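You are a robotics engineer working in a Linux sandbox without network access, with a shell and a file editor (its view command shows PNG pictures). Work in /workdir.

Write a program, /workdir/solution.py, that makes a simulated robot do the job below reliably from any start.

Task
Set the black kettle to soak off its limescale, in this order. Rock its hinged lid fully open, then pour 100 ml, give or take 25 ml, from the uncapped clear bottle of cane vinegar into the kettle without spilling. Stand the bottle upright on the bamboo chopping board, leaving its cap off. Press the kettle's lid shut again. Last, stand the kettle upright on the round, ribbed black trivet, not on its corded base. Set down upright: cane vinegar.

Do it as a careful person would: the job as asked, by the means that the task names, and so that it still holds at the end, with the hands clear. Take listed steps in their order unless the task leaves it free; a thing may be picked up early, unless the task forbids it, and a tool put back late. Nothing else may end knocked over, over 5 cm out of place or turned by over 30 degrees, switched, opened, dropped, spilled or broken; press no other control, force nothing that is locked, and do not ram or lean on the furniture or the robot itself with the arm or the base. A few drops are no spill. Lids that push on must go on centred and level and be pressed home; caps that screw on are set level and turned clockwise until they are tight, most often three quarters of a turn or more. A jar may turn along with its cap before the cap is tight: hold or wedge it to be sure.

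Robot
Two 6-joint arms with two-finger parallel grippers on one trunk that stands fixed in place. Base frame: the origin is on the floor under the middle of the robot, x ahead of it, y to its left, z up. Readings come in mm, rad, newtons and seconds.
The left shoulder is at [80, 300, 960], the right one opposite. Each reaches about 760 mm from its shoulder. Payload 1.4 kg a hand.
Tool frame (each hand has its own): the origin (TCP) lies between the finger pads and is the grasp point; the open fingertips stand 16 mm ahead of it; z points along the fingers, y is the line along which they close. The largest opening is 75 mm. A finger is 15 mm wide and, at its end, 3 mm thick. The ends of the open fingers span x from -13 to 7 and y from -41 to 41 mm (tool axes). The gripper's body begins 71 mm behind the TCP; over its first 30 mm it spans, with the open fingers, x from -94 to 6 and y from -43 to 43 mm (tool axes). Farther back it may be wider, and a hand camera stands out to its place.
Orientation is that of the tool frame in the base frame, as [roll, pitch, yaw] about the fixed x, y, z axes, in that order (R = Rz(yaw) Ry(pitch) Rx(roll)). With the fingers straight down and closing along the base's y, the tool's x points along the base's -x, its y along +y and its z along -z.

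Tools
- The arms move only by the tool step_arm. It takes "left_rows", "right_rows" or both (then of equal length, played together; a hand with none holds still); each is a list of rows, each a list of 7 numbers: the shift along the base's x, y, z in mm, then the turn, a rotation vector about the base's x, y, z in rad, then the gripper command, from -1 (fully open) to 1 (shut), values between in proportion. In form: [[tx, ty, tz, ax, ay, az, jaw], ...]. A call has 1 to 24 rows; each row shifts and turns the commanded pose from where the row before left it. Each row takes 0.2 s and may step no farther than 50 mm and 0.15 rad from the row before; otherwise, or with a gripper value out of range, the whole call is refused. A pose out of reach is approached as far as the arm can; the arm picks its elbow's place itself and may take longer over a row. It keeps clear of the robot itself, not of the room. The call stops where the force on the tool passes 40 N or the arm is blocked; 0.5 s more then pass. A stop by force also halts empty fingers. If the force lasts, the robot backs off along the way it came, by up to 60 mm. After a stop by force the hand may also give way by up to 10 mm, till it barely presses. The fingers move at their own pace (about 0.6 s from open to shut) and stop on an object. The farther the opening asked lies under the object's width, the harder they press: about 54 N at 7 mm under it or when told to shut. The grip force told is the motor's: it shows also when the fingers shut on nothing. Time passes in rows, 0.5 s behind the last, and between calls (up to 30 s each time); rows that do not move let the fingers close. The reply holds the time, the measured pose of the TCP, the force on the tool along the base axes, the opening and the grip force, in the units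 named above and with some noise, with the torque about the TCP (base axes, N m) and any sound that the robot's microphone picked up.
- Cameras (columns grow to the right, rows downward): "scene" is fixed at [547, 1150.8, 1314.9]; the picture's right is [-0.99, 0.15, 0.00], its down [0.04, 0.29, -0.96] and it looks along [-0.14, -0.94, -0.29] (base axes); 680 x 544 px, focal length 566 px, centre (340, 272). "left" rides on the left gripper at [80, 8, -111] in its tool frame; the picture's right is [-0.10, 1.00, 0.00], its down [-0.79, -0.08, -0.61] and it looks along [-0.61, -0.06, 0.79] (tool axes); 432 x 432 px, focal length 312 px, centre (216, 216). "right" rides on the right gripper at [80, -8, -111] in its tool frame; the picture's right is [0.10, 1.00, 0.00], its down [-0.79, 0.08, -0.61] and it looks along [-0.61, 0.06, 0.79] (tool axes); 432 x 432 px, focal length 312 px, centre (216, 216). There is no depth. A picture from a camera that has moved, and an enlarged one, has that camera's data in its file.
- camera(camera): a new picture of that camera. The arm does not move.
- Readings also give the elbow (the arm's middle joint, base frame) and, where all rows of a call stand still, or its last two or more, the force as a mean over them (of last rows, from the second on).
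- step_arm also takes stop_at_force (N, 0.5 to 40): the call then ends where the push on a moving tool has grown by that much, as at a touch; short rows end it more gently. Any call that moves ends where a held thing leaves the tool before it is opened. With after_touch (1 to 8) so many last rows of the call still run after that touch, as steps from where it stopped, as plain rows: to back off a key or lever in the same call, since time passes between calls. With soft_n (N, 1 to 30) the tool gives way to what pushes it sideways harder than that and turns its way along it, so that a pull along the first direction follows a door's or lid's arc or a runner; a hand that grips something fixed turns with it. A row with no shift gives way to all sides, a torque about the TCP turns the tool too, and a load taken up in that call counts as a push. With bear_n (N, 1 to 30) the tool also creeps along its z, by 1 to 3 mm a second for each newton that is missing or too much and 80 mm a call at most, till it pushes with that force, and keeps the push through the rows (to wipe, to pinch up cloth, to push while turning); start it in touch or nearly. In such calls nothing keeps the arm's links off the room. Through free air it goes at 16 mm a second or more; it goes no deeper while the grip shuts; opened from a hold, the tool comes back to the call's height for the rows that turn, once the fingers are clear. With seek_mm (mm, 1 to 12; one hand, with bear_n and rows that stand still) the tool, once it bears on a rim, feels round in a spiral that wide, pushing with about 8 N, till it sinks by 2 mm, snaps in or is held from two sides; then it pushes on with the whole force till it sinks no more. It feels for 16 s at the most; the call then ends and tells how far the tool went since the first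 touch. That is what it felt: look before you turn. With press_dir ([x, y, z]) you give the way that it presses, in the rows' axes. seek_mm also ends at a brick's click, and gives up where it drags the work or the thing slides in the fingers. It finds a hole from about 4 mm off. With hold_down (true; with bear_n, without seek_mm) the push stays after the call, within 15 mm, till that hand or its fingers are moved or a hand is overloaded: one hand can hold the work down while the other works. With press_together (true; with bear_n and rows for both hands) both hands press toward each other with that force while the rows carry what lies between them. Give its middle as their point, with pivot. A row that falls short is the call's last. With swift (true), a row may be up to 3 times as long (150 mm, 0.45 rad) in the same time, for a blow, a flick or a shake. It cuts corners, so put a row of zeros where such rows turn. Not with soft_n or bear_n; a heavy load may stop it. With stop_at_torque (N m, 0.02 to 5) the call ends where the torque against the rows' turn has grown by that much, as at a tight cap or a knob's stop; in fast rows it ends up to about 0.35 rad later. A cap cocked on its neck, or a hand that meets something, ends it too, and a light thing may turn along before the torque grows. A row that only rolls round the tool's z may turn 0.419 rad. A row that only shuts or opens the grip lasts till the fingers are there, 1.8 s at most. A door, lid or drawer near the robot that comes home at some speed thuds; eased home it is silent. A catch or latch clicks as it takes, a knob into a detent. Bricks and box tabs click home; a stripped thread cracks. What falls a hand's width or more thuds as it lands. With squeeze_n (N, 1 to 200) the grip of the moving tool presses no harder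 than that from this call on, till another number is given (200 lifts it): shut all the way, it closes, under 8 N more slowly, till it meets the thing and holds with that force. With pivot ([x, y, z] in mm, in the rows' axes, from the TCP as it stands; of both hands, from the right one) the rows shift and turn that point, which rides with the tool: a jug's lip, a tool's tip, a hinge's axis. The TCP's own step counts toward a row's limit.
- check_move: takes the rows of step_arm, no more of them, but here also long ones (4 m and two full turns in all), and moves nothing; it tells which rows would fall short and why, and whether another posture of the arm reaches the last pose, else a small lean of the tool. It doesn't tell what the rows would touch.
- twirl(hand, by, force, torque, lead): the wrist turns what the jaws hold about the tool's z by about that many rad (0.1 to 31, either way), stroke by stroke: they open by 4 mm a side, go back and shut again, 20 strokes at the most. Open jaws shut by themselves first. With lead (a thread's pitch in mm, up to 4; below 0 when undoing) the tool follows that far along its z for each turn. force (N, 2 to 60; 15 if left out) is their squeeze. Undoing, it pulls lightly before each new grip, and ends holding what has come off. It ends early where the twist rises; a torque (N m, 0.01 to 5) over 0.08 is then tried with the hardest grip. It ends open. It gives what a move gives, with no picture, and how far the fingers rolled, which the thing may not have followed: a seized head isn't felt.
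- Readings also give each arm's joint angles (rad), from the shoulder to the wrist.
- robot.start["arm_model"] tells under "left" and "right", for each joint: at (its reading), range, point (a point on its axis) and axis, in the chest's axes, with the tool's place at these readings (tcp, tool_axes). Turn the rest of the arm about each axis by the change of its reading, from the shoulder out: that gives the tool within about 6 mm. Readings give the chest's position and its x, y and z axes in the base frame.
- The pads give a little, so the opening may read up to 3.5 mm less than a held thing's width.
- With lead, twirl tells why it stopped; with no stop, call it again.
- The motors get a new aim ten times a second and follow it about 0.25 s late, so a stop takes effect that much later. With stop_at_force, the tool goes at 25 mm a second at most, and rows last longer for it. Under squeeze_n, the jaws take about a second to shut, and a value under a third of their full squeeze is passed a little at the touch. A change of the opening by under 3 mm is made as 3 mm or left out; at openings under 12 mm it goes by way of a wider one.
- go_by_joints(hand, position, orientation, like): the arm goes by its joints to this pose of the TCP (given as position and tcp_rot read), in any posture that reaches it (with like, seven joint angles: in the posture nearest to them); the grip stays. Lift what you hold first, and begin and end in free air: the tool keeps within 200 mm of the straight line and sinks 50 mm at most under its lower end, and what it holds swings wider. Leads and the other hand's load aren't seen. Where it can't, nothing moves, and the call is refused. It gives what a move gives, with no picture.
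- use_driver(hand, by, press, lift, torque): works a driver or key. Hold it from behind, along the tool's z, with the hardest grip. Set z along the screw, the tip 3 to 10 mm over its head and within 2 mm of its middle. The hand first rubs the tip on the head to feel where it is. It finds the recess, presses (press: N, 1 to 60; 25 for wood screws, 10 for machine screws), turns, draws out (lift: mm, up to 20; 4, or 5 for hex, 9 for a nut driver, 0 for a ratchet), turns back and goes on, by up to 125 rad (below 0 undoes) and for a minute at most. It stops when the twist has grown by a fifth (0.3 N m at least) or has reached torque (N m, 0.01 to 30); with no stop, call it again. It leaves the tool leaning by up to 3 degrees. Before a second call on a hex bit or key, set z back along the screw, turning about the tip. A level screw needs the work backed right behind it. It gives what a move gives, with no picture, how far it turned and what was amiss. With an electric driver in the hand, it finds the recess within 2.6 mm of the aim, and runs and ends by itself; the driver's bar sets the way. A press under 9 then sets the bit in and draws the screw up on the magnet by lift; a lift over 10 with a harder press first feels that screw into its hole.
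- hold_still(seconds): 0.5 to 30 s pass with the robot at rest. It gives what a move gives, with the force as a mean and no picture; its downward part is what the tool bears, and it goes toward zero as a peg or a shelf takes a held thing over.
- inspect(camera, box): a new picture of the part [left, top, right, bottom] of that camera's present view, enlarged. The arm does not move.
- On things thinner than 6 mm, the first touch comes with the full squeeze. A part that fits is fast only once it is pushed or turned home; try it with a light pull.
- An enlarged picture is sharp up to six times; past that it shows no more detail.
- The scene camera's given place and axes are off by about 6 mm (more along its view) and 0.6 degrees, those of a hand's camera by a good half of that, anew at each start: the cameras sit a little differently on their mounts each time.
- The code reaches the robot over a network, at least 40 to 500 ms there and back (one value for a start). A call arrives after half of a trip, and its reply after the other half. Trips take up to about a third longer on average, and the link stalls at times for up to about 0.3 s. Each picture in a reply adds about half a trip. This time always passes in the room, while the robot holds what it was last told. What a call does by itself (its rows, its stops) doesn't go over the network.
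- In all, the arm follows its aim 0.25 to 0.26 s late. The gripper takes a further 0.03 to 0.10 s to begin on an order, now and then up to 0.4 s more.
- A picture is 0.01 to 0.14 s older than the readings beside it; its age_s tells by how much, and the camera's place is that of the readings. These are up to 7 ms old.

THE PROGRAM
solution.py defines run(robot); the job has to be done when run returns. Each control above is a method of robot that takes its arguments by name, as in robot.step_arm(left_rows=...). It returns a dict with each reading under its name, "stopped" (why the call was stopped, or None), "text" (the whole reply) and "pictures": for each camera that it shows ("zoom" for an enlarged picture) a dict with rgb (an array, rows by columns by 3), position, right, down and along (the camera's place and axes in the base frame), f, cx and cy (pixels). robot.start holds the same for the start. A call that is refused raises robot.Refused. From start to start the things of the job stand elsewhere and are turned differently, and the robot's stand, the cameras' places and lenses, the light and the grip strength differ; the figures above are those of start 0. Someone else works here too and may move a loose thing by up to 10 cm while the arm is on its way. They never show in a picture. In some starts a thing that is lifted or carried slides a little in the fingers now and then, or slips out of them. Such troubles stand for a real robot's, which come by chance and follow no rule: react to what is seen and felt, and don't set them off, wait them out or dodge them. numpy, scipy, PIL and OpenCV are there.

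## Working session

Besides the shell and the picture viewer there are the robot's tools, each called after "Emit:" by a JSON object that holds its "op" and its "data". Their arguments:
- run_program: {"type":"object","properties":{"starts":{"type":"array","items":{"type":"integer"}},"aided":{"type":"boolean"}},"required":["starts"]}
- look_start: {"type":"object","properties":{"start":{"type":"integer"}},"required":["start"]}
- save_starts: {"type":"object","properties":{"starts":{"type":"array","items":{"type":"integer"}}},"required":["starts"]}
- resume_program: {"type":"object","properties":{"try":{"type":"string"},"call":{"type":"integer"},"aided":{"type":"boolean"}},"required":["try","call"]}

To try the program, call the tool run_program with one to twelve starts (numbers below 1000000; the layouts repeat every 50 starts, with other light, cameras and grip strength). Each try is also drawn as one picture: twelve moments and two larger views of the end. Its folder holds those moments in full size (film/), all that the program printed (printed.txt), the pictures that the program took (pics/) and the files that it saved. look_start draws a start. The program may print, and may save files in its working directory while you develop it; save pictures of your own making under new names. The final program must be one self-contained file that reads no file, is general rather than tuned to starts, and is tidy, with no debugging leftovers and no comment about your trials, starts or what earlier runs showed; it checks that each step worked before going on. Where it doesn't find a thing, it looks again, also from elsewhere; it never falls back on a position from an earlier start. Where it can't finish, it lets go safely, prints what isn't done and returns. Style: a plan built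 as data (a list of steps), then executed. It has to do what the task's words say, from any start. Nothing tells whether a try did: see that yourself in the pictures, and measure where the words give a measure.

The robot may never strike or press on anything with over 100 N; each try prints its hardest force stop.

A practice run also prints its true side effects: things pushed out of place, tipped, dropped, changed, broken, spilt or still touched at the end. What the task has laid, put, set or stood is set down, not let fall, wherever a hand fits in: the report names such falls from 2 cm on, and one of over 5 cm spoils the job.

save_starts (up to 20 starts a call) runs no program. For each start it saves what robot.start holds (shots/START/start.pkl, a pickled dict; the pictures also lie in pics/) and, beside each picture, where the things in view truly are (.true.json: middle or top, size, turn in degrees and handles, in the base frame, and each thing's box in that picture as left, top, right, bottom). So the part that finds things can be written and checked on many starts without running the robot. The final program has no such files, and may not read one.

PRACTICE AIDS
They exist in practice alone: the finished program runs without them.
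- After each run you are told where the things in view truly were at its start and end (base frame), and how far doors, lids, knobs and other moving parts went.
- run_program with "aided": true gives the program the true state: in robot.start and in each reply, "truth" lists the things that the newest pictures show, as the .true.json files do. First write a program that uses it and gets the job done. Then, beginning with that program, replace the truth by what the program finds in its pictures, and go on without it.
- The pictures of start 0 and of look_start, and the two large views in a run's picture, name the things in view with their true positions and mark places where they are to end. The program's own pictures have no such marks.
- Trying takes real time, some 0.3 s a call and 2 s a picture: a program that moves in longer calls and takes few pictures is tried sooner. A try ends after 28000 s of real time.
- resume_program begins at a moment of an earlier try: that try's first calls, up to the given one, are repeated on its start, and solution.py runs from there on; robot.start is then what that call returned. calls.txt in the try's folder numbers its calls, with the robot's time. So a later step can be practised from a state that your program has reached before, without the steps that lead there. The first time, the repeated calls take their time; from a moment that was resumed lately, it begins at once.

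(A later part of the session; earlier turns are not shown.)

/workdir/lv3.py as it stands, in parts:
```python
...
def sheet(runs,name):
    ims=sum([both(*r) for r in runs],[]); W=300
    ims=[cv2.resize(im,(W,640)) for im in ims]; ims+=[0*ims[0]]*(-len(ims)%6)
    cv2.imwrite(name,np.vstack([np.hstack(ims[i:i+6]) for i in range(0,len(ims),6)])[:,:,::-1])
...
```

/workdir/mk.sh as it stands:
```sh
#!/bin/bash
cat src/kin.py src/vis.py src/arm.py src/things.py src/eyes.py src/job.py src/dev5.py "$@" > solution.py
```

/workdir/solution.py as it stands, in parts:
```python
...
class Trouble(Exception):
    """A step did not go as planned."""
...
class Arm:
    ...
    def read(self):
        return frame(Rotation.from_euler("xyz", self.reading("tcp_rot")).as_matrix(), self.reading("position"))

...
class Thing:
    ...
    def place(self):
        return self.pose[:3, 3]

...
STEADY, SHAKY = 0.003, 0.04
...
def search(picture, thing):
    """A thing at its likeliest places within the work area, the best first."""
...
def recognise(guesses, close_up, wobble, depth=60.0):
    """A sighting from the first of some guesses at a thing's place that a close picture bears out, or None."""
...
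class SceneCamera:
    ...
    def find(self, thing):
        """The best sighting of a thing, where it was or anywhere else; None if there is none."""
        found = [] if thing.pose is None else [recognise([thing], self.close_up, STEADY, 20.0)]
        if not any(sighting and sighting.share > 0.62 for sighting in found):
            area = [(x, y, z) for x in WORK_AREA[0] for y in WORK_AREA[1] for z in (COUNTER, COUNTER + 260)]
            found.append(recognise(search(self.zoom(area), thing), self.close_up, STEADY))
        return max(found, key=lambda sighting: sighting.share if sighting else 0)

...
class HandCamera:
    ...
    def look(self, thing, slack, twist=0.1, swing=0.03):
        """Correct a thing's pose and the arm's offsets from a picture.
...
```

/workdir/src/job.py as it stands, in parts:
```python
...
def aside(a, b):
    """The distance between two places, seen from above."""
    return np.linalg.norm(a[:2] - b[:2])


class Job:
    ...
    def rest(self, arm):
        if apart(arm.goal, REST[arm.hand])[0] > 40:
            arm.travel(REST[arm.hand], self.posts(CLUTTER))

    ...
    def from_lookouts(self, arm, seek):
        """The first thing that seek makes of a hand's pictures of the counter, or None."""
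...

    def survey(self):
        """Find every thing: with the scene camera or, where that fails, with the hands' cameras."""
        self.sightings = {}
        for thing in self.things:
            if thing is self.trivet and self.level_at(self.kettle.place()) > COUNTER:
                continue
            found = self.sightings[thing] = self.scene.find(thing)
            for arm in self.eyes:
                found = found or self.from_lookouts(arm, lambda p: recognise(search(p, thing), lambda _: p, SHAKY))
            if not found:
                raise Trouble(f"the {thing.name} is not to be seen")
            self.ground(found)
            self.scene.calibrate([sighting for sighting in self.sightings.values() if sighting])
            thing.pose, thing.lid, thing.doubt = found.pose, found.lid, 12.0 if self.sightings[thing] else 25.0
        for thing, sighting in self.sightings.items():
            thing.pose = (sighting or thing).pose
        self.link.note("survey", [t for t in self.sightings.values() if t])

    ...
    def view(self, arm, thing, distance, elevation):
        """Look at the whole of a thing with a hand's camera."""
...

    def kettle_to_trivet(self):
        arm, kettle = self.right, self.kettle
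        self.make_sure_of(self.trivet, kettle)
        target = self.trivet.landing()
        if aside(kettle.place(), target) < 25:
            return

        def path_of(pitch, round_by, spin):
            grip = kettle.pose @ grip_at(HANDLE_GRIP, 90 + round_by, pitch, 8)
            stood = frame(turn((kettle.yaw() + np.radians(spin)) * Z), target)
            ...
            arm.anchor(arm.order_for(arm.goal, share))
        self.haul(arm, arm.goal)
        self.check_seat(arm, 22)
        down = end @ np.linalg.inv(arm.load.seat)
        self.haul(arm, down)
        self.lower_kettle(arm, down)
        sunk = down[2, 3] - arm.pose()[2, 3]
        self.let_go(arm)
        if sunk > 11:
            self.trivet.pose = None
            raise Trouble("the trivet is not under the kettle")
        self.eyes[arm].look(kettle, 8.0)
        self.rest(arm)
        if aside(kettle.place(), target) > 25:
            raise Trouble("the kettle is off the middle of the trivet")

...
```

Emit:
{"op": "run_program", "data": {"starts": [355,394,311,312,313,314,315,316,317,318,319,320], "aided": false}}

```text
start 355: the program ran to its end; ended at 570 s after 473 calls; force stops 0; side effects: none; picture: runs/059_start355/film.png
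truly, at the start (base frame, mm): kettle lid middle [562.0, -161.0, 1099.0], turned to -0.0 degrees (shut 0.0, open 82.0); cane vinegar bottle middle [558.0, 176.0, 1001.0], turned 81.0 degrees; kettle middle [562.0, -189.0, 998.0], turned -87.0 degrees; chopping board top [560.0, 520.0, 918.0], turned -90.0 degrees; trivet top [510.0, 35.0, 918.0], turned -2.0 degrees; kettle switch middle [467.0, -218.0, 922.0], turned to -0.0 degrees (shut 0.0, open 14.0); bottle cap middle [500.0, 240.0, 909.0], turned -90.0 degrees; mug middle [480.0, -410.0, 947.0], turned -150.0 degrees; spotted baking dish middle [500.0, 550.0, 939.0], turned -105.0 degrees; browned chicken drumstick middle [530.0, 514.0, 947.0], turned -90.0 degrees; trivet middle [510.0, 35.0, 909.0], turned -2.0 degrees; bamboo chopping board middle [565.0, 519.0, 914.0], turned -92.0 degrees; browned chicken thigh middle [484.0, 590.0, 946.0], turned -90.0 degrees; crockery cupboard door middle [405.0, 337.0, 510.0], turned to 0.0 degrees (shut 0.0, open 94.0); kettle base middle [749.0, -337.0, 911.0], turned 180.0 degrees
truly, at the end (base frame, mm): kettle lid middle [520.0, 29.0, 1117.0], turned to -0.0 degrees (shut 0.0, open 82.0); cane vinegar bottle middle [653.0, 364.0, 1019.0], turned 108.0 degrees; kettle middle [527.0, 2.0, 1016.0], turned -73.0 degrees; chopping board top [560.0, 520.0, 918.0], turned -90.0 degrees; mug middle [480.0, -410.0, 947.0], turned -150.0 degrees; kettle switch middle [443.0, -49.0, 940.0], turned to 0.0 degrees (shut 0.0, open 14.0)
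truly, parts that move: kettle lid turns from 0 (shut) to 82 (open) degrees: -0 at the start, -0 to 82 on the way, -0 at the end; kettle switch turns from 0 (shut) to 14 (open) degrees: -0 at the start, -0 to -0 on the way, 0 at the end; crockery cupboard door turns from 0 (shut) to 94 (open) degrees: 0 at the start, 0 to 0 on the way, 0 at the end
Trouble with 'pour 100 ml of vinegar into the kettle': the right arm stopped: stopped in row 7 (right hand): the held thing left the tool; the commanded pose is now the measured one
Poured 99 ml by weight
Done

start 394: the program ran to its end; ended at 970 s after 934 calls; force stops 0; side effects: none; picture: runs/059_start394/film.png
truly, at the start (base frame, mm): kettle lid middle [532.0, -166.0, 1099.0], turned to -0.0 degrees (shut 0.0, open 82.0); cane vinegar bottle middle [690.0, 214.0, 1001.0], turned 146.0 degrees; kettle middle [529.0, -194.0, 998.0], turned -95.0 degrees; chopping board top [610.0, 520.0, 918.0], turned -90.0 degrees; trivet top [515.0, 63.0, 918.0], turned -170.0 degrees; kettle switch middle [431.0, -210.0, 922.0], turned to -0.0 degrees (shut 0.0, open 14.0); bottle cap middle [550.0, 240.0, 909.0], turned -90.0 degrees; trivet middle [515.0, 63.0, 909.0], turned -170.0 degrees; spotted baking dish middle [550.0, 550.0, 939.0], turned -105.0 degrees; browned chicken drumstick middle [580.0, 514.0, 947.0], turned -90.0 degrees; browned chicken thigh middle [534.0, 590.0, 946.0], turned -90.0 degrees; bamboo chopping board middle [615.0, 519.0, 914.0], turned -92.0 degrees; crockery cupboard door middle [455.0, 337.0, 510.0], turned to 0.0 degrees (shut 0.0, open 94.0)
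truly, at the end (base frame, mm): kettle lid middle [528.0, 60.0, 1117.0], turned to -0.0 degrees (shut 0.0, open 82.0); cane vinegar bottle middle [716.0, 364.0, 1019.0], turned 145.0 degrees; kettle middle [535.0, 32.0, 1016.0], turned -75.0 degrees; chopping board top [610.0, 520.0, 918.0], turned -90.0 degrees; mug middle [530.0, -410.0, 947.0], turned -150.0 degrees; kettle switch middle [448.0, -16.0, 940.0], turned to 0.0 degrees (shut 0.0, open 14.0)
truly, parts that move: kettle lid turns from 0 (shut) to 82 (open) degrees: -0 at the start, -0 to 82 on the way, -0 at the end; kettle switch turns from 0 (shut) to 14 (open) degrees: -0 at the start, -0 to -0 on the way, 0 at the end; crockery cupboard door turns from 0 (shut) to 94 (open) degrees: 0 at the start, 0 to 0 on the way, 0 at the end
Trouble with 'pour 100 ml of vinegar into the kettle': the bottle has slid in the fingers
Poured 98 ml by weight
Trouble with 'stand the kettle on the trivet': the trivet is not under the kettle
Trouble with 'stand the kettle on the trivet': the trivet is not to be seen
Trouble with 'stand the kettle on the trivet': the trivet is not to be seen
Trouble with 'stand the kettle on the trivet': the trivet is not to be seen
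Trouble with 'stand the kettle on the trivet': the trivet is not to be seen
Trouble with 'stand the kettle on the trivet': the trivet is not to be seen
Trouble with 'stand the kettle on the trivet': the trivet is not to be seen
Trouble with 'stand the kettle on the trivet': the trivet is not to be seen
Trouble with 'stand the kettle on the trivet': the trivet is not to be seen
Trouble with 'stand the kettle on the trivet': the trivet is not to be seen
Not done: stand the kettle on the trivet; see that all stands where it should

start 311: the program ran to its end; ended at 522 s after 310 calls; force stops 0; side effects: none; picture: runs/059_start311/film.png
truly, at the start (base frame, mm): kettle lid middle [531.0, -240.0, 1099.0], turned to -0.0 degrees (shut 0.0, open 82.0); cane vinegar bottle middle [656.0, 129.0, 1001.0], turned 168.0 degrees; kettle middle [512.0, -260.0, 998.0], turned -132.0 degrees; chopping board top [560.0, 420.0, 918.0], turned -90.0 degrees; kettle switch middle [424.0, -214.0, 922.0], turned to -0.0 degrees (shut 0.0, open 14.0); spotted baking dish middle [500.0, 450.0, 939.0], turned -105.0 degrees; bottle cap middle [500.0, 140.0, 909.0], turned -90.0 degrees; browned chicken drumstick middle [530.0, 414.0, 947.0], turned -90.0 degrees; browned chicken thigh middle [484.0, 490.0, 946.0], turned -90.0 degrees; bamboo chopping board middle [565.0, 419.0, 914.0], turned -92.0 degrees; trivet middle [467.0, -5.0, 909.0], turned 3.0 degrees; mug middle [480.0, -510.0, 947.0], turned -150.0 degrees; crockery cupboard door middle [405.0, 237.0, 510.0], turned to 0.0 degrees (shut 0.0, open 94.0)
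truly, at the end (base frame, mm): kettle lid middle [474.0, -17.0, 1117.0], turned to -0.0 degrees (shut 0.0, open 82.0); cane vinegar bottle middle [684.0, 262.0, 1019.0], turned 172.0 degrees; kettle middle [483.0, -43.0, 1016.0], turned -71.0 degrees; chopping board top [560.0, 420.0, 918.0], turned -90.0 degrees; kettle switch middle [400.0, -98.0, 940.0], turned to 0.0 degrees (shut 0.0, open 14.0); mug middle [480.0, -510.0, 947.0], turned -150.0 degrees; browned chicken thigh middle [484.0, 490.0, 946.0], turned -90.0 degrees; spotted baking dish middle [500.0, 450.0, 939.0], turned -105.0 degrees
truly, parts that move: kettle lid turns from 0 (shut) to 82 (open) degrees: -0 at the start, -0 to 82 on the way, -0 at the end; kettle switch turns from 0 (shut) to 14 (open) degrees: -0 at the start, -0 to -0 on the way, 0 at the end; crockery cupboard door turns from 0 (shut) to 94 (open) degrees: 0 at the start, 0 to 0 on the way, 0 at the end
Trouble with 'pass the bottle to the pouring hand by way of the trivet': the left arm stopped: stopped in row 6 (left hand): the held thing left the tool; the commanded pose is now the measured one
Poured 93 ml by weight
Done

start 312: the program ran to its end; ended at 505 s after 305 calls; force stops 0; side effects: none; picture: runs/059_start312/film.png
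truly, at the start (base frame, mm): kettle lid middle [537.0, -269.0, 1099.0], turned to -0.0 degrees (shut 0.0, open 82.0); cane vinegar bottle middle [627.0, 101.0, 1001.0], turned -79.0 degrees; kettle middle [534.0, -297.0, 998.0], turned -96.0 degrees; chopping board top [560.0, 420.0, 918.0], turned -90.0 degrees; trivet top [475.0, -22.0, 918.0], turned 99.0 degrees; spotted baking dish middle [500.0, 450.0, 939.0], turned -105.0 degrees; bottle cap middle [500.0, 140.0, 909.0], turned -90.0 degrees; browned chicken thigh middle [484.0, 490.0, 946.0], turned -90.0 degrees; browned chicken drumstick middle [530.0, 414.0, 947.0], turned -90.0 degrees; mug middle [480.0, -510.0, 947.0], turned -150.0 degrees; bamboo chopping board middle [565.0, 419.0, 914.0], turned -92.0 degrees; trivet middle [475.0, -22.0, 909.0], turned 99.0 degrees; crockery cupboard door middle [405.0, 237.0, 510.0], turned to 0.0 degrees (shut 0.0, open 94.0)
truly, at the end (base frame, mm): kettle lid middle [479.0, -29.0, 1117.0], turned to -0.0 degrees (shut 0.0, open 82.0); cane vinegar bottle middle [638.0, 252.0, 1019.0], turned -65.0 degrees; kettle middle [485.0, -57.0, 1016.0], turned -77.0 degrees; chopping board top [560.0, 420.0, 918.0], turned -90.0 degrees; kettle switch middle [397.0, -102.0, 940.0], turned to 0.0 degrees (shut 0.0, open 14.0); mug middle [480.0, -510.0, 947.0], turned -150.0 degrees
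truly, parts that move: kettle lid turns from 0 (shut) to 82 (open) degrees: -0 at the start, -0 to 82 on the way, -0 at the end; crockery cupboard door turns from 0 (shut) to 94 (open) degrees: 0 at the start, 0 to 0 on the way, 0 at the end; kettle switch turns from 0 (shut) to 14 (open) degrees: -0 at the start, -0 to -0 on the way, 0 at the end
Poured 102 ml by weight
Done

start 313: the program ran to its end; ended at 458 s after 298 calls; force stops 0; side effects: none; picture: runs/059_start313/film.png
truly, at the start (base frame, mm): kettle lid middle [405.0, -137.0, 1099.0], turned to -0.0 degrees (shut 0.0, open 82.0); cane vinegar bottle middle [582.0, 207.0, 1001.0], turned -19.0 degrees; kettle middle [433.0, -136.0, 998.0], turned 4.0 degrees; chopping board top [510.0, 520.0, 918.0], turned -90.0 degrees; trivet top [416.0, 81.0, 918.0], turned -85.0 degrees; kettle switch middle [463.0, -231.0, 922.0], turned to -0.0 degrees (shut 0.0, open 14.0); mug middle [430.0, -410.0, 947.0], turned -150.0 degrees; kettle base middle [699.0, -337.0, 911.0], turned 180.0 degrees; spotted baking dish middle [450.0, 550.0, 939.0], turned -105.0 degrees; browned chicken thigh middle [434.0, 590.0, 946.0], turned -90.0 degrees; browned chicken drumstick middle [480.0, 514.0, 947.0], turned -90.0 degrees; bamboo chopping board middle [515.0, 519.0, 914.0], turned -92.0 degrees; bottle cap middle [450.0, 240.0, 909.0], turned -90.0 degrees; red onion middle [704.0, -30.0, 934.0], turned -92.0 degrees; lime middle [687.0, 17.0, 930.0], turned -92.0 degrees; copper wire basket middle [743.0, 6.0, 950.0], turned -90.0 degrees
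truly, at the end (base frame, mm): kettle lid middle [428.0, 68.0, 1117.0], turned to -0.0 degrees (shut 0.0, open 82.0); cane vinegar bottle middle [618.0, 367.0, 1019.0], turned -3.0 degrees; kettle middle [440.0, 43.0, 1016.0], turned -64.0 degrees; chopping board top [510.0, 520.0, 918.0], turned -90.0 degrees; mug middle [430.0, -410.0, 947.0], turned -150.0 degrees; browned chicken thigh middle [434.0, 590.0, 946.0], turned -90.0 degrees; spotted baking dish middle [450.0, 550.0, 939.0], turned -105.0 degrees
truly, parts that move: kettle lid turns from 0 (shut) to 82 (open) degrees: -0 at the start, -0 to 82 on the way, -0 at the end; kettle switch turns from 0 (shut) to 14 (open) degrees: -0 at the start, -0 to -0 on the way, 0 at the end
Poured 90 ml by weight
Done

start 314: the program ran to its end; ended at 553 s after 301 calls; force stops 0; side effects: none; picture: runs/059_start314/film.png
truly, at the start (base frame, mm): kettle lid middle [573.0, -330.0, 1099.0], turned to -0.0 degrees (shut 0.0, open 82.0); cane vinegar bottle middle [644.0, 124.0, 1001.0], turned -88.0 degrees; kettle middle [581.0, -303.0, 998.0], turned 73.0 degrees; chopping board top [610.0, 420.0, 918.0], turned -90.0 degrees; trivet top [530.0, -10.0, 918.0], turned -90.0 degrees; spotted baking dish middle [550.0, 450.0, 939.0], turned -105.0 degrees; bottle cap middle [550.0, 140.0, 909.0], turned -90.0 degrees; browned chicken thigh middle [534.0, 490.0, 946.0], turned -90.0 degrees; mug middle [530.0, -510.0, 947.0], turned -150.0 degrees; browned chicken drumstick middle [580.0, 414.0, 947.0], turned -90.0 degrees; bamboo chopping board middle [615.0, 419.0, 914.0], turned -92.0 degrees; trivet middle [530.0, -10.0, 909.0], turned -90.0 degrees; kettle switch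 middle [681.0, -309.0, 922.0], turned to -0.0 degrees (shut 0.0, open 14.0); crockery cupboard door middle [455.0, 237.0, 510.0], turned to 0.0 degrees (shut 0.0, open 94.0)
truly, at the end (base frame, mm): kettle lid middle [536.0, -19.0, 1117.0], turned to -0.0 degrees (shut 0.0, open 82.0); cane vinegar bottle middle [719.0, 281.0, 1019.0], turned -74.0 degrees; kettle middle [541.0, -47.0, 1016.0], turned -78.0 degrees; chopping board top [610.0, 420.0, 918.0], turned -90.0 degrees; kettle switch middle [452.0, -91.0, 940.0], turned to 0.0 degrees (shut 0.0, open 14.0); mug middle [530.0, -510.0, 947.0], turned -150.0 degrees
truly, parts that move: kettle lid turns from 0 (shut) to 82 (open) degrees: -0 at the start, -0 to 82 on the way, -0 at the end; kettle switch turns from 0 (shut) to 14 (open) degrees: -0 at the start, -0 to -0 on the way, 0 at the end; crockery cupboard door turns from 0 (shut) to 94 (open) degrees: 0 at the start, 0 to 0 on the way, 0 at the end
Poured 99 ml by weight
Done

start 315: the program ran to its end; ended at 613 s after 398 calls; force stops 0; side effects: none; picture: runs/059_start315/film.png
truly, at the start (base frame, mm): kettle lid middle [566.0, -199.0, 1099.0], turned to -0.0 degrees (shut 0.0, open 82.0); cane vinegar bottle middle [685.0, 140.0, 1001.0], turned -142.0 degrees; kettle middle [551.0, -223.0, 998.0], turned -121.0 degrees; trivet top [501.0, 34.0, 918.0], turned -10.0 degrees; kettle switch middle [456.0, -194.0, 922.0], turned to -0.0 degrees (shut 0.0, open 14.0); bottle cap middle [550.0, 190.0, 909.0], turned -90.0 degrees; mug middle [530.0, -460.0, 947.0], turned -150.0 degrees; spotted baking dish middle [550.0, 500.0, 939.0], turned -105.0 degrees; trivet middle [501.0, 34.0, 909.0],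 turned -10.0 degrees; browned chicken drumstick middle [580.0, 464.0, 947.0], turned -90.0 degrees; browned chicken thigh middle [534.0, 540.0, 946.0], turned -90.0 degrees; bamboo chopping board middle [615.0, 469.0, 914.0], turned -92.0 degrees; crockery cupboard door middle [455.0, 287.0, 510.0], turned to 0.0 degrees (shut 0.0, open 94.0)
truly, at the end (base frame, mm): kettle lid middle [514.0, 22.0, 1117.0], turned to -0.0 degrees (shut 0.0, open 82.0); cane vinegar bottle middle [691.0, 335.0, 1019.0], turned -131.0 degrees; kettle middle [522.0, -4.0, 1016.0], turned -72.0 degrees; kettle switch middle [437.0, -57.0, 940.0], turned to 0.0 degrees (shut 0.0, open 14.0); mug middle [530.0, -460.0, 947.0], turned -150.0 degrees
truly, parts that move: kettle lid turns from 0 (shut) to 82 (open) degrees: -0 at the start, -0 to 82 on the way, -0 at the end; kettle switch turns from 0 (shut) to 14 (open) degrees: -0 at the start, -0 to -0 on the way, 0 at the end; crockery cupboard door turns from 0 (shut) to 94 (open) degrees: 0 at the start, 0 to 0 on the way, 0 at the end
Trouble with 'pour 100 ml of vinegar into the kettle': the bottle has slid in the fingers
Poured 91 ml by weight
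Done

start 316: the program ran to its end; ended at 465 s after 279 calls; force stops 0; side effects: none; picture: runs/059_start316/film.png
truly, at the start (base frame, mm): kettle lid middle [440.0, -189.0, 1099.0], turned to -0.0 degrees (shut 0.0, open 82.0); cane vinegar bottle middle [574.0, 161.0, 1001.0], turned -67.0 degrees; kettle middle [427.0, -214.0, 998.0], turned -116.0 degrees; trivet top [421.0, 29.0, 918.0], turned 88.0 degrees; bottle cap middle [450.0, 190.0, 909.0], turned -90.0 degrees; mug middle [430.0, -460.0, 947.0], turned -150.0 degrees; spotted baking dish middle [450.0, 500.0, 939.0], turned -105.0 degrees; browned chicken drumstick middle [480.0, 464.0, 947.0], turned -90.0 degrees; browned chicken thigh middle [434.0, 540.0, 946.0], turned -90.0 degrees; bamboo chopping board middle [515.0, 469.0, 914.0], turned -92.0 degrees; kettle switch middle [330.0, -194.0, 922.0], turned to -0.0 degrees (shut 0.0, open 14.0); trivet middle [421.0, 29.0, 909.0], turned 88.0 degrees
truly, at the end (base frame, mm): kettle lid middle [431.0, 15.0, 1117.0], turned to -0.0 degrees (shut 0.0, open 82.0); cane vinegar bottle middle [574.0, 321.0, 1019.0], turned -48.0 degrees; kettle middle [441.0, -11.0, 1016.0], turned -67.0 degrees; mug middle [430.0, -460.0, 947.0], turned -150.0 degrees; browned chicken thigh middle [434.0, 540.0, 946.0], turned -90.0 degrees; spotted baking dish middle [450.0, 500.0, 939.0], turned -105.0 degrees
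truly, parts that move: kettle lid turns from 0 (shut) to 82 (open) degrees: -0 at the start, -0 to 82 on the way, -0 at the end; kettle switch turns from 0 (shut) to 14 (open) degrees: -0 at the start, -0 to -0 on the way, 0 at the end
Poured 96 ml by weight
Done

start 317: the program ran to its end; ended at 448 s after 293 calls; force stops 0; side effects: none; picture: runs/059_start317/film.png
truly, at the start (base frame, mm): kettle lid middle [602.0, -331.0, 1099.0], turned to -0.0 degrees (shut 0.0, open 82.0); cane vinegar bottle middle [738.0, 57.0, 1001.0], turned -41.0 degrees; kettle middle [575.0, -338.0, 998.0], turned -163.0 degrees; chopping board top [660.0, 370.0, 918.0], turned -90.0 degrees; trivet top [556.0, -65.0, 918.0], turned -72.0 degrees; kettle switch middle [524.0, -252.0, 922.0], turned to -0.0 degrees (shut 0.0, open 14.0); spotted baking dish middle [600.0, 400.0, 939.0], turned -105.0 degrees; browned chicken thigh middle [584.0, 440.0, 946.0], turned -90.0 degrees; trivet middle [556.0, -65.0, 909.0], turned -72.0 degrees; browned chicken drumstick middle [630.0, 364.0, 947.0], turned -90.0 degrees; bottle cap middle [600.0, 90.0, 909.0], turned -90.0 degrees; bamboo chopping board middle [665.0, 369.0, 914.0], turned -92.0 degrees; mug middle [580.0, -560.0, 947.0], turned -150.0 degrees; crockery cupboard door middle [505.0, 187.0, 510.0], turned to 0.0 degrees (shut 0.0, open 94.0)
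truly, at the end (base frame, mm): kettle lid middle [562.0, -82.0, 1117.0], turned to -0.0 degrees (shut 0.0, open 82.0); cane vinegar bottle middle [768.0, 228.0, 1019.0], turned -27.0 degrees; kettle middle [568.0, -109.0, 1016.0], turned -76.0 degrees; chopping board top [660.0, 370.0, 918.0], turned -90.0 degrees; kettle switch middle [480.0, -156.0, 940.0], turned to 0.0 degrees (shut 0.0, open 14.0)
truly, parts that move: kettle lid turns from 0 (shut) to 82 (open) degrees: -0 at the start, -0 to 82 on the way, -0 at the end; kettle switch turns from 0 (shut) to 14 (open) degrees: -0 at the start, -0 to -0 on the way, 0 at the end; crockery cupboard door turns from 0 (shut) to 94 (open) degrees: 0 at the start, 0 to 0 on the way, 0 at the end
Poured 97 ml by weight
Done

start 318: the program ran to its end; ended at 517 s after 333 calls; force stops 0; side effects: none; picture: runs/059_start318/film.png
truly, at the start (base frame, mm): kettle lid middle [541.0, -233.0, 1099.0], turned to -0.0 degrees (shut 0.0, open 82.0); cane vinegar bottle middle [631.0, 156.0, 1001.0], turned 169.0 degrees; kettle middle [543.0, -205.0, 998.0], turned 86.0 degrees; trivet top [480.0, 40.0, 918.0], turned -90.0 degrees; bottle cap middle [500.0, 190.0, 909.0], turned -90.0 degrees; mug middle [480.0, -460.0, 947.0], turned -150.0 degrees; spotted baking dish middle [500.0, 500.0, 939.0], turned -105.0 degrees; browned chicken drumstick middle [530.0, 464.0, 947.0], turned -90.0 degrees; trivet middle [480.0, 40.0, 909.0], turned -90.0 degrees; browned chicken thigh middle [484.0, 540.0, 946.0], turned -90.0 degrees; bamboo chopping board middle [565.0, 469.0, 914.0], turned -92.0 degrees; kettle switch middle [641.0, -187.0, 922.0], turned to -0.0 degrees (shut 0.0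, open 14.0); crockery cupboard door middle [405.0, 287.0, 510.0], turned to 0.0 degrees (shut 0.0, open 94.0)
truly, at the end (base frame, mm): kettle lid middle [491.0, 38.0, 1117.0], turned to -0.0 degrees (shut 0.0, open 82.0); cane vinegar bottle middle [653.0, 339.0, 1019.0], turned 177.0 degrees; kettle middle [504.0, 13.0, 1016.0], turned -62.0 degrees; mug middle [480.0, -460.0, 947.0], turned -150.0 degrees; kettle switch middle [430.0, -54.0, 940.0], turned to 0.0 degrees (shut 0.0, open 14.0); browned chicken thigh middle [484.0, 540.0, 946.0], turned -90.0 degrees
truly, parts that move: kettle lid turns from 0 (shut) to 82 (open) degrees: -0 at the start, -0 to 81.8 on the way, -0 at the end; kettle switch turns from 0 (shut) to 14 (open) degrees: -0 at the start, -0 to -0 on the way, 0 at the end; crockery cupboard door turns from 0 (shut) to 94 (open) degrees: 0 at the start, 0 to 0 on the way, 0 at the end
Trouble with 'pour 100 ml of vinegar into the kettle': the right arm stopped: stopped in row 6 (right hand): the held thing left the tool; the commanded pose is now the measured one
Poured 101 ml by weight
Done

start 319: the program ran to its end; ended at 552 s after 314 calls; force stops 0; side effects: none; picture: runs/059_start319/film.png
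truly, at the start (base frame, mm): kettle lid middle [558.0, -345.0, 1099.0], turned to -0.0 degrees (shut 0.0, open 82.0); cane vinegar bottle middle [736.0, 63.0, 1001.0], turned 15.0 degrees; kettle middle [580.0, -328.0, 998.0], turned 40.0 degrees; trivet top [584.0, -71.0, 918.0], turned 90.0 degrees; spotted baking dish middle [600.0, 400.0, 939.0], turned -105.0 degrees; browned chicken thigh middle [584.0, 440.0, 946.0], turned -90.0 degrees; browned chicken drumstick middle [630.0, 364.0, 947.0], turned -90.0 degrees; bottle cap middle [600.0, 90.0, 909.0], turned -90.0 degrees; trivet middle [584.0, -71.0, 909.0], turned 90.0 degrees; kettle switch middle [660.0, -386.0, 922.0], turned to -0.0 degrees (shut 0.0, open 14.0); bamboo chopping board middle [665.0, 369.0, 914.0], turned -92.0 degrees; mug middle [580.0, -560.0, 947.0], turned -150.0 degrees; crockery cupboard door middle [505.0, 187.0, 510.0], turned to 0.0 degrees (shut 0.0, open 94.0)
truly, at the end (base frame, mm): kettle lid middle [590.0, -84.0, 1117.0], turned to -0.0 degrees (shut 0.0, open 82.0); cane vinegar bottle middle [769.0, 220.0, 1019.0], turned 28.0 degrees; kettle middle [594.0, -112.0, 1016.0], turned -81.0 degrees; kettle switch middle [502.0, -151.0, 940.0], turned to 0.0 degrees (shut 0.0, open 14.0)
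truly, parts that move: kettle lid turns from 0 (shut) to 82 (open) degrees: -0 at the start, -0 to 82 on the way, -0 at the end; kettle switch turns from 0 (shut) to 14 (open) degrees: -0 at the start, -0 to -0 on the way, 0 at the end; crockery cupboard door turns from 0 (shut) to 94 (open) degrees: 0 at the start, 0 to 0 on the way, 0 at the end
Poured 100 ml by weight
Done

start 320: the program ran to its end; ended at 637 s after 536 calls; force stops 0; side effects: none; picture: runs/059_start320/film.png
truly, at the start (base frame, mm): kettle lid middle [433.0, -147.0, 1099.0], turned to -0.0 degrees (shut 0.0, open 82.0); cane vinegar bottle middle [539.0, 239.0, 1001.0], turned -82.0 degrees; kettle middle [461.0, -147.0, 998.0], turned 2.0 degrees; trivet top [409.0, 72.0, 918.0], turned 165.0 degrees; kettle switch middle [489.0, -242.0, 922.0], turned to -0.0 degrees (shut 0.0, open 14.0); mug middle [430.0, -410.0, 947.0], turned -150.0 degrees; bottle cap middle [450.0, 240.0, 909.0], turned -90.0 degrees; kettle base middle [699.0, -337.0, 911.0], turned 180.0 degrees; trivet middle [409.0, 72.0, 909.0], turned 165.0 degrees; browned chicken drumstick middle [480.0, 514.0, 947.0], turned -90.0 degrees; spotted baking dish middle [450.0, 550.0, 939.0], turned -105.0 degrees; bamboo chopping board middle [515.0, 519.0, 914.0], turned -92.0 degrees; browned chicken thigh middle [434.0, 590.0, 946.0], turned -90.0 degrees; red onion middle [704.0, -30.0, 934.0], turned -92.0 degrees; lime middle [687.0, 17.0, 930.0], turned -92.0 degrees; red onion middle [776.0, -26.0, 936.0], turned -90.0 degrees
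truly, at the end (base frame, mm): kettle lid middle [427.0, 76.0, 1117.0], turned to -0.0 degrees (shut 0.0, open 82.0); cane vinegar bottle middle [611.0, 377.0, 1019.0], turned -66.0 degrees; kettle middle [441.0, 51.0, 1016.0], turned -59.0 degrees; mug middle [430.0, -410.0, 947.0], turned -150.0 degrees; browned chicken thigh middle [434.0, 590.0, 946.0], turned -90.0 degrees; spotted baking dish middle [450.0, 550.0, 939.0], turned -105.0 degrees
truly, parts that move: kettle lid turns from 0 (shut) to 82 (open) degrees: -0 at the start, -0 to 82 on the way, -0 at the end; kettle switch turns from 0 (shut) to 14 (open) degrees: -0 at the start, -0 to -0 on the way, 0 at the end
Poured 99 ml by weight
Done
```

```bash
cd /workdir; cat lv3.py; grep -h -B1 "foot" runs/04[3-9]*/notes.txt | grep -B1 "lid" | grep down | sed 's/.*off \[\([^]]*\)\].*/\1/' | awk '{printf "%s ",$3}'
```

```text
import sys,json,glob,os,numpy as np,cv2
from final_v1 import *
GAP=120.
def gam(a,g): return (255*(a/255.)**g).astype(np.uint8)
def pose_in(pic,foot):
    b=Bottle(); b.pose=frame(position=foot); here=b.seen_from(pic.pose); span=np.arange(-44,45,2.)
    ch=np.array([frame(position=(u,v,0)) for u in span for v in span]); sc=scan(pic,b.marks(here),here,ch,2.0)
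    tc0=ch[np.argmax(sc)]@here[0]
    x,sh=fit([pic],b.marks,lambda x:[nudged(tc0,x,(0,0,100))]*2,np.zeros(6),[5,5,12,.03,.03,.03],(6,4,3,2,1.5,1))
    return nudged(tc0,x,(0,0,100)),sh
def ruler(pic,tc,H=640):
    eye=np.linalg.inv(tc)[:3,3]; a=np.arctan2(eye[1],eye[0])
    P=pic.pixels(carry(tc,np.vstack([ring(38,10),ring(38,130)]))); lo=P.min(0).astype(int); hi=P.max(0).astype(int)
    k=H/(hi-lo)[1]
    im=cv2.warpAffine(gam(pic.rgb,.8),np.array([[k,0,-k*lo[0]],[0,k,-k*lo[1]]],float),(int(k*(hi-lo)[0]),H),flags=cv2.INTER_CUBIC)
    l,h=np.percentile(im,(3,99)); im=np.clip((im-l)*255./(h-l),0,255).astype(np.uint8)
    for z in range(10,131,5):
        for da in (-1.2,-.6,0,.6,1.2):
            q=(pic.pixels(carry(tc,[28*np.cos(a+da),28*np.sin(a+da),z]))-lo)*k; cv2.circle(im,tuple(q.round().astype(int)),2 if z%10==0 else 1,(255,0,0),-1)
        if z%10==0: cv2.putText(im,str(z),(2,int(((pic.pixels(carry(tc,[28*np.cos(a),28*np.sin(a),z]))-lo)*k)[1])+4),0,.5,(255,255,0),2)
    return im
def rad(p): return np.degrees(np.arctan2(p[1]-300,p[0]-60))
def both(run,s,t,e):
    calls=[l.split() for l in open(f'runs/{run}/calls.txt')]; holds=[int(c[0]) for c in calls if c[3]=='hold_still']
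    shots=[int(c[0]) for c in calls if c[3] in('camera','inspect')]; files=sorted(f for f in glob.glob(f'runs/{run}/pics/*.json') if 'true' not in f and not os.path.basename(f).startswith('000'))
    assert len(shots)==len(files),(len(shots),len(files))
    t=(t[0]+18,t[1]); ty=s[2]+rad(t)-rad(s)
    spots=[[(s[0],s[1],900,s[2]),(*t,918,ty)],[(*t,918,e[2]-rad(e)+rad(t)),(e[0],e[1],918,e[2])]]
    ims=[]
    for k in (0,1):
        C=[]
        for i,f in zip(shots,files):
            if 'true' in f or (i>holds[0] if k==0 else i<holds[-1]): continue
            p={a:np.array(b) for a,b in json.load(open(f)).items()}
            for *foot,yaw in spots[k]:
                d=p['position']-foot-60*Z; res=p['f']/np.linalg.norm(d); loc=-np.array([p['right'],p['down'],p['along']])@d
                u=(loc[:2]/loc[2]*p['f']+(p['cx'],p['cy'])); size=cv2.imread(f[:-4]+'png').shape[1::-1] if res>.9 else (1,1)
                if res<.9 or loc[2]<0 or (u/size).min()<.12 or (u/size).max()>.88: continue
                off=abs(np.degrees(wrap(np.arctan2(d[1],d[0])-np.radians(yaw+GAP)))); C.append((max(off,25)-4*min(res,2.5),off,i,f,foot))
        for _,off,i,f,foot in sorted(C):
            p=json.load(open(f)); p['rgb']=cv2.imread(f[:-4]+'png')[:,:,::-1].copy(); pic=Picture(p); tc,sh=pose_in(pic,np.array(foot,float))
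            if sh>.55: break
        im=ruler(pic,tc); cv2.putText(im,f'{run[9:]} {"before" if k==0 else "after"}',(40,20),0,.6,(0,255,0),2); ims.append(im); print(run,i,round(off),round(sh,2),end='; ')
    return ims
def sheet(runs,name):
    ims=sum([both(*r) for r in runs],[]); W=300
    ims=[cv2.resize(im,(W,640)) for im in ims]; ims+=[0*ims[0]]*(-len(ims)%6)
    cv2.imwrite(name,np.vstack([np.hstack(ims[i:i+6]) for i in range(0,len(ims),6)])[:,:,::-1])
if __name__=='__main__':
    D={30:((750,38,-173),(580,-60),(736,221,-171)),31:((639,153,12),(453,34),(658,320,28)),32:((652,-71,138),(498,-41),(677,272,166)),33:((632,135,78),(480,40),(676,324,106)),34:((733,47,141),(578,-38),(759,224,157)),35:((666,100,-65),(511,-10),(658,270,-50)),36:((574,151,-113),(478,-5),(664,332,-95)),37:((638,197,32),(463,85),(622,373,47)),38:((671,42,-92),(530,-10),(670,271,-73)),39:((632,153,87),(480,40),(642,318,111))}
    R=[(f'044_start{k}',*v) for k,v in D.items()]
    sheet(R[:6],'v/lv_a.png'); sheet(R[6:],'v/lv_b.png')
0.7 1.5 1.4 -10.9 
```

View /workdir/runs/059_start394/film.png

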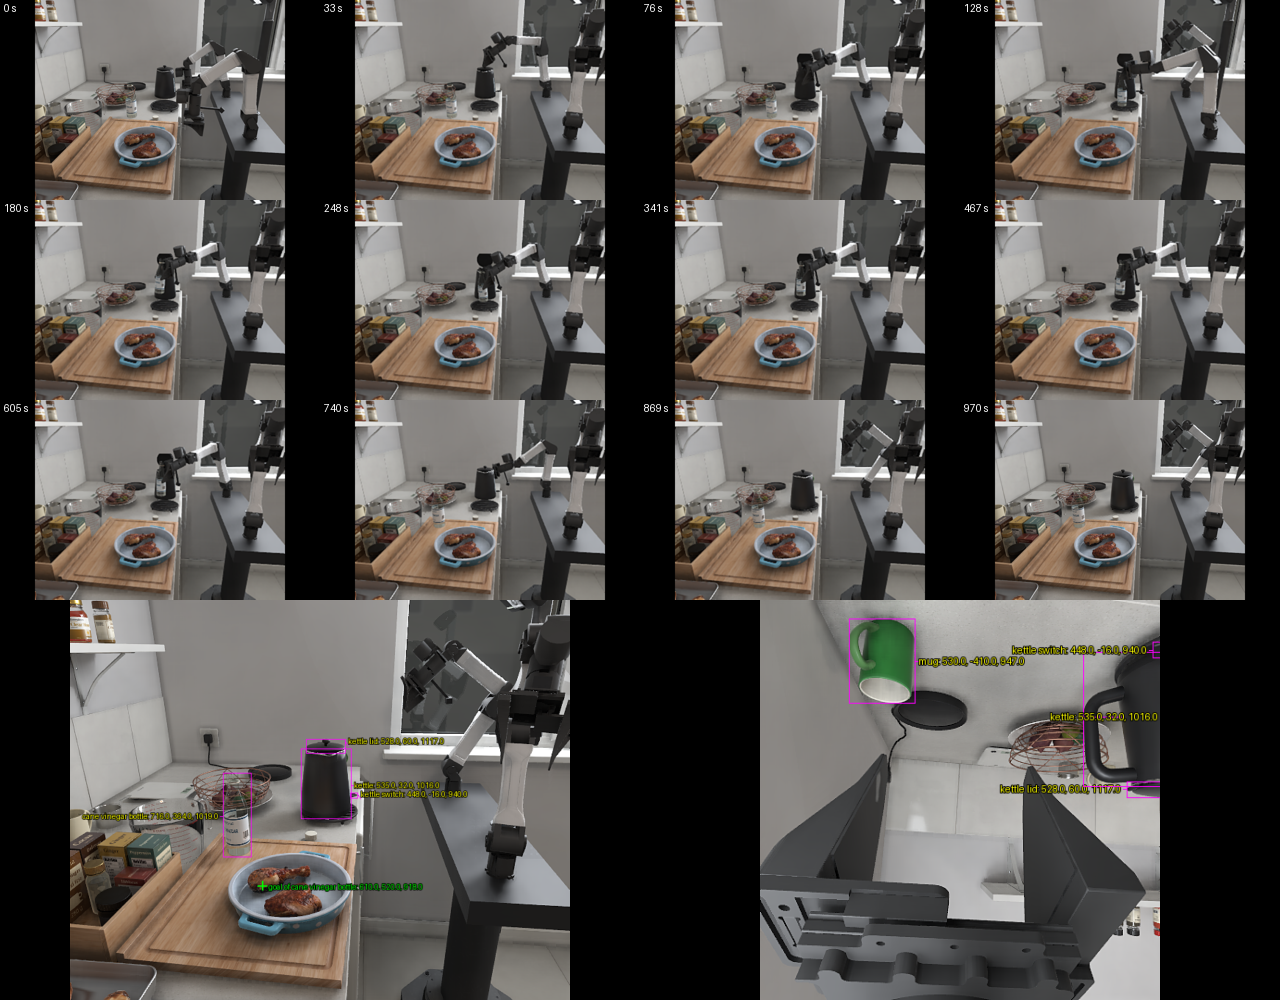

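```bash
cd /workdir; python3 - <<'EOF'
def sub(f,a,b):
    s=open(f).read(); assert s.count(a)==1,(f,a,s.count(a)); open(f,'w').write(s.replace(a,b))
J='src/job.py'
sub(J,'''    def survey(self):
        """Find every thing: with the scene camera or, where that fails, with the hands' cameras."""
''','''    def sight(self, thing):
        """A sighting from the scene camera or, where that fails, from the hands' cameras; None if there is none."""
        found = self.sightings[thing] = self.scene.find(thing)
        for arm in self.eyes:
            found = found or self.from_lookouts(arm, lambda p: recognise(search(p, thing), lambda _: p, SHAKY))
        return found

    def survey(self):
        """Find every thing, but for a trivet that the kettle covers."""
''')
sub(J,'''            found = self.sightings[thing] = self.scene.find(thing)
            for arm in self.eyes:
                found = found or self.from_lookouts(arm, lambda p: recognise(search(p, thing), lambda _: p, SHAKY))
            if not found:
''','''            found = self.sight(thing)
            if not found:
''')
sub(J,'''        if sunk > 11:
            self.trivet.pose = None
            raise Trouble("the trivet is not under the kettle")
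        self.eyes[arm].look(kettle, 8.0)
''','''        if sunk > 11:
            self.check_trivet_under()
        else:
            self.eyes[arm].look(kettle, 8.0)
''')
sub(J,'''    def kettle_to_trivet(self):
''','''    def check_trivet_under(self):
        """The kettle has come down low: make sure that the trivet has not been moved away from under it."""
        self.rest(self.right)
        found = self.sight(self.trivet)
        if found and aside(found.place(), self.kettle.place()) > 60:
            self.trivet.pose = None
            raise Trouble("the trivet is not under the kettle")
        self.view(self.right, self.kettle, 335, 25)

    def kettle_to_trivet(self):
''')
EOF
python3 build.py && cp solution.py final_v4.py && diff final_v3.py final_v4.py && python3 -c "import final_v4"
cat > lv4.py <<'EOF'
from lv3 import *
D={355:((558,176,81),(510,35),(653,364,108)),318:((631,156,169),(480,40),(653,339,177)),313:((582,207,-19),(416,81),(618,367,-3)),315:((685,140,-142),(501,34),(691,335,-131)),311:((656,129,168),(467,-5),(684,262,172)),394:((690,214,146),(515,63),(716,364,145))}
sheet([(f'059_start{k}',*v) for k,v in D.items()],'v/lv_c.png')
EOF
timeout 200 python3 lv4.py
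```

```text
unused local genuine picture
1654 lines
1130a1131,1137
>     def sight(self, thing):
>         """A sighting from the scene camera or, where that fails, from the hands' cameras; None if there is none."""
>         found = self.sightings[thing] = self.scene.find(thing)
>         for arm in self.eyes:
>             found = found or self.from_lookouts(arm, lambda p: recognise(search(p, thing), lambda _: p, SHAKY))
>         return found
> 
1132c1139
<         """Find every thing: with the scene camera or, where that fails, with the hands' cameras."""
---
>         """Find every thing, but for a trivet that the kettle covers."""
1137,1139c1144
<             found = self.sightings[thing] = self.scene.find(thing)
<             for arm in self.eyes:
<                 found = found or self.from_lookouts(arm, lambda p: recognise(search(p, thing), lambda _: p, SHAKY))
---
>             found = self.sight(thing)
1361a1367,1375
>     def check_trivet_under(self):
>         """The kettle has come down low: make sure that the trivet has not been moved away from under it."""
>         self.rest(self.right)
>         found = self.sight(self.trivet)
>         if found and aside(found.place(), self.kettle.place()) > 60:
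>             self.trivet.pose = None
>             raise Trouble("the trivet is not under the kettle")
>         self.view(self.right, self.kettle, 335, 25)
> 
1401,1403c1415,1417
<             self.trivet.pose = None
<             raise Trouble("the trivet is not under the kettle")
<         self.eyes[arm].look(kettle, 8.0)
---
>             self.check_trivet_under()
>         else:
>             self.eyes[arm].look(kettle, 8.0)
059_start355 105 92 0.64; 059_start355 473 125 0.77; 059_start318 95 124 0.8; 059_start318 252 114 0.65; 059_start313 11 6 0.81; 059_start313 298 20 0.72; 059_start315 13 98 0.7; 059_start315 365 84 0.8; 059_start311 126 50 0.63; 059_start311 225 116 0.58; 059_start394 61 94 0.73; 059_start394 710 82 0.56; 
```

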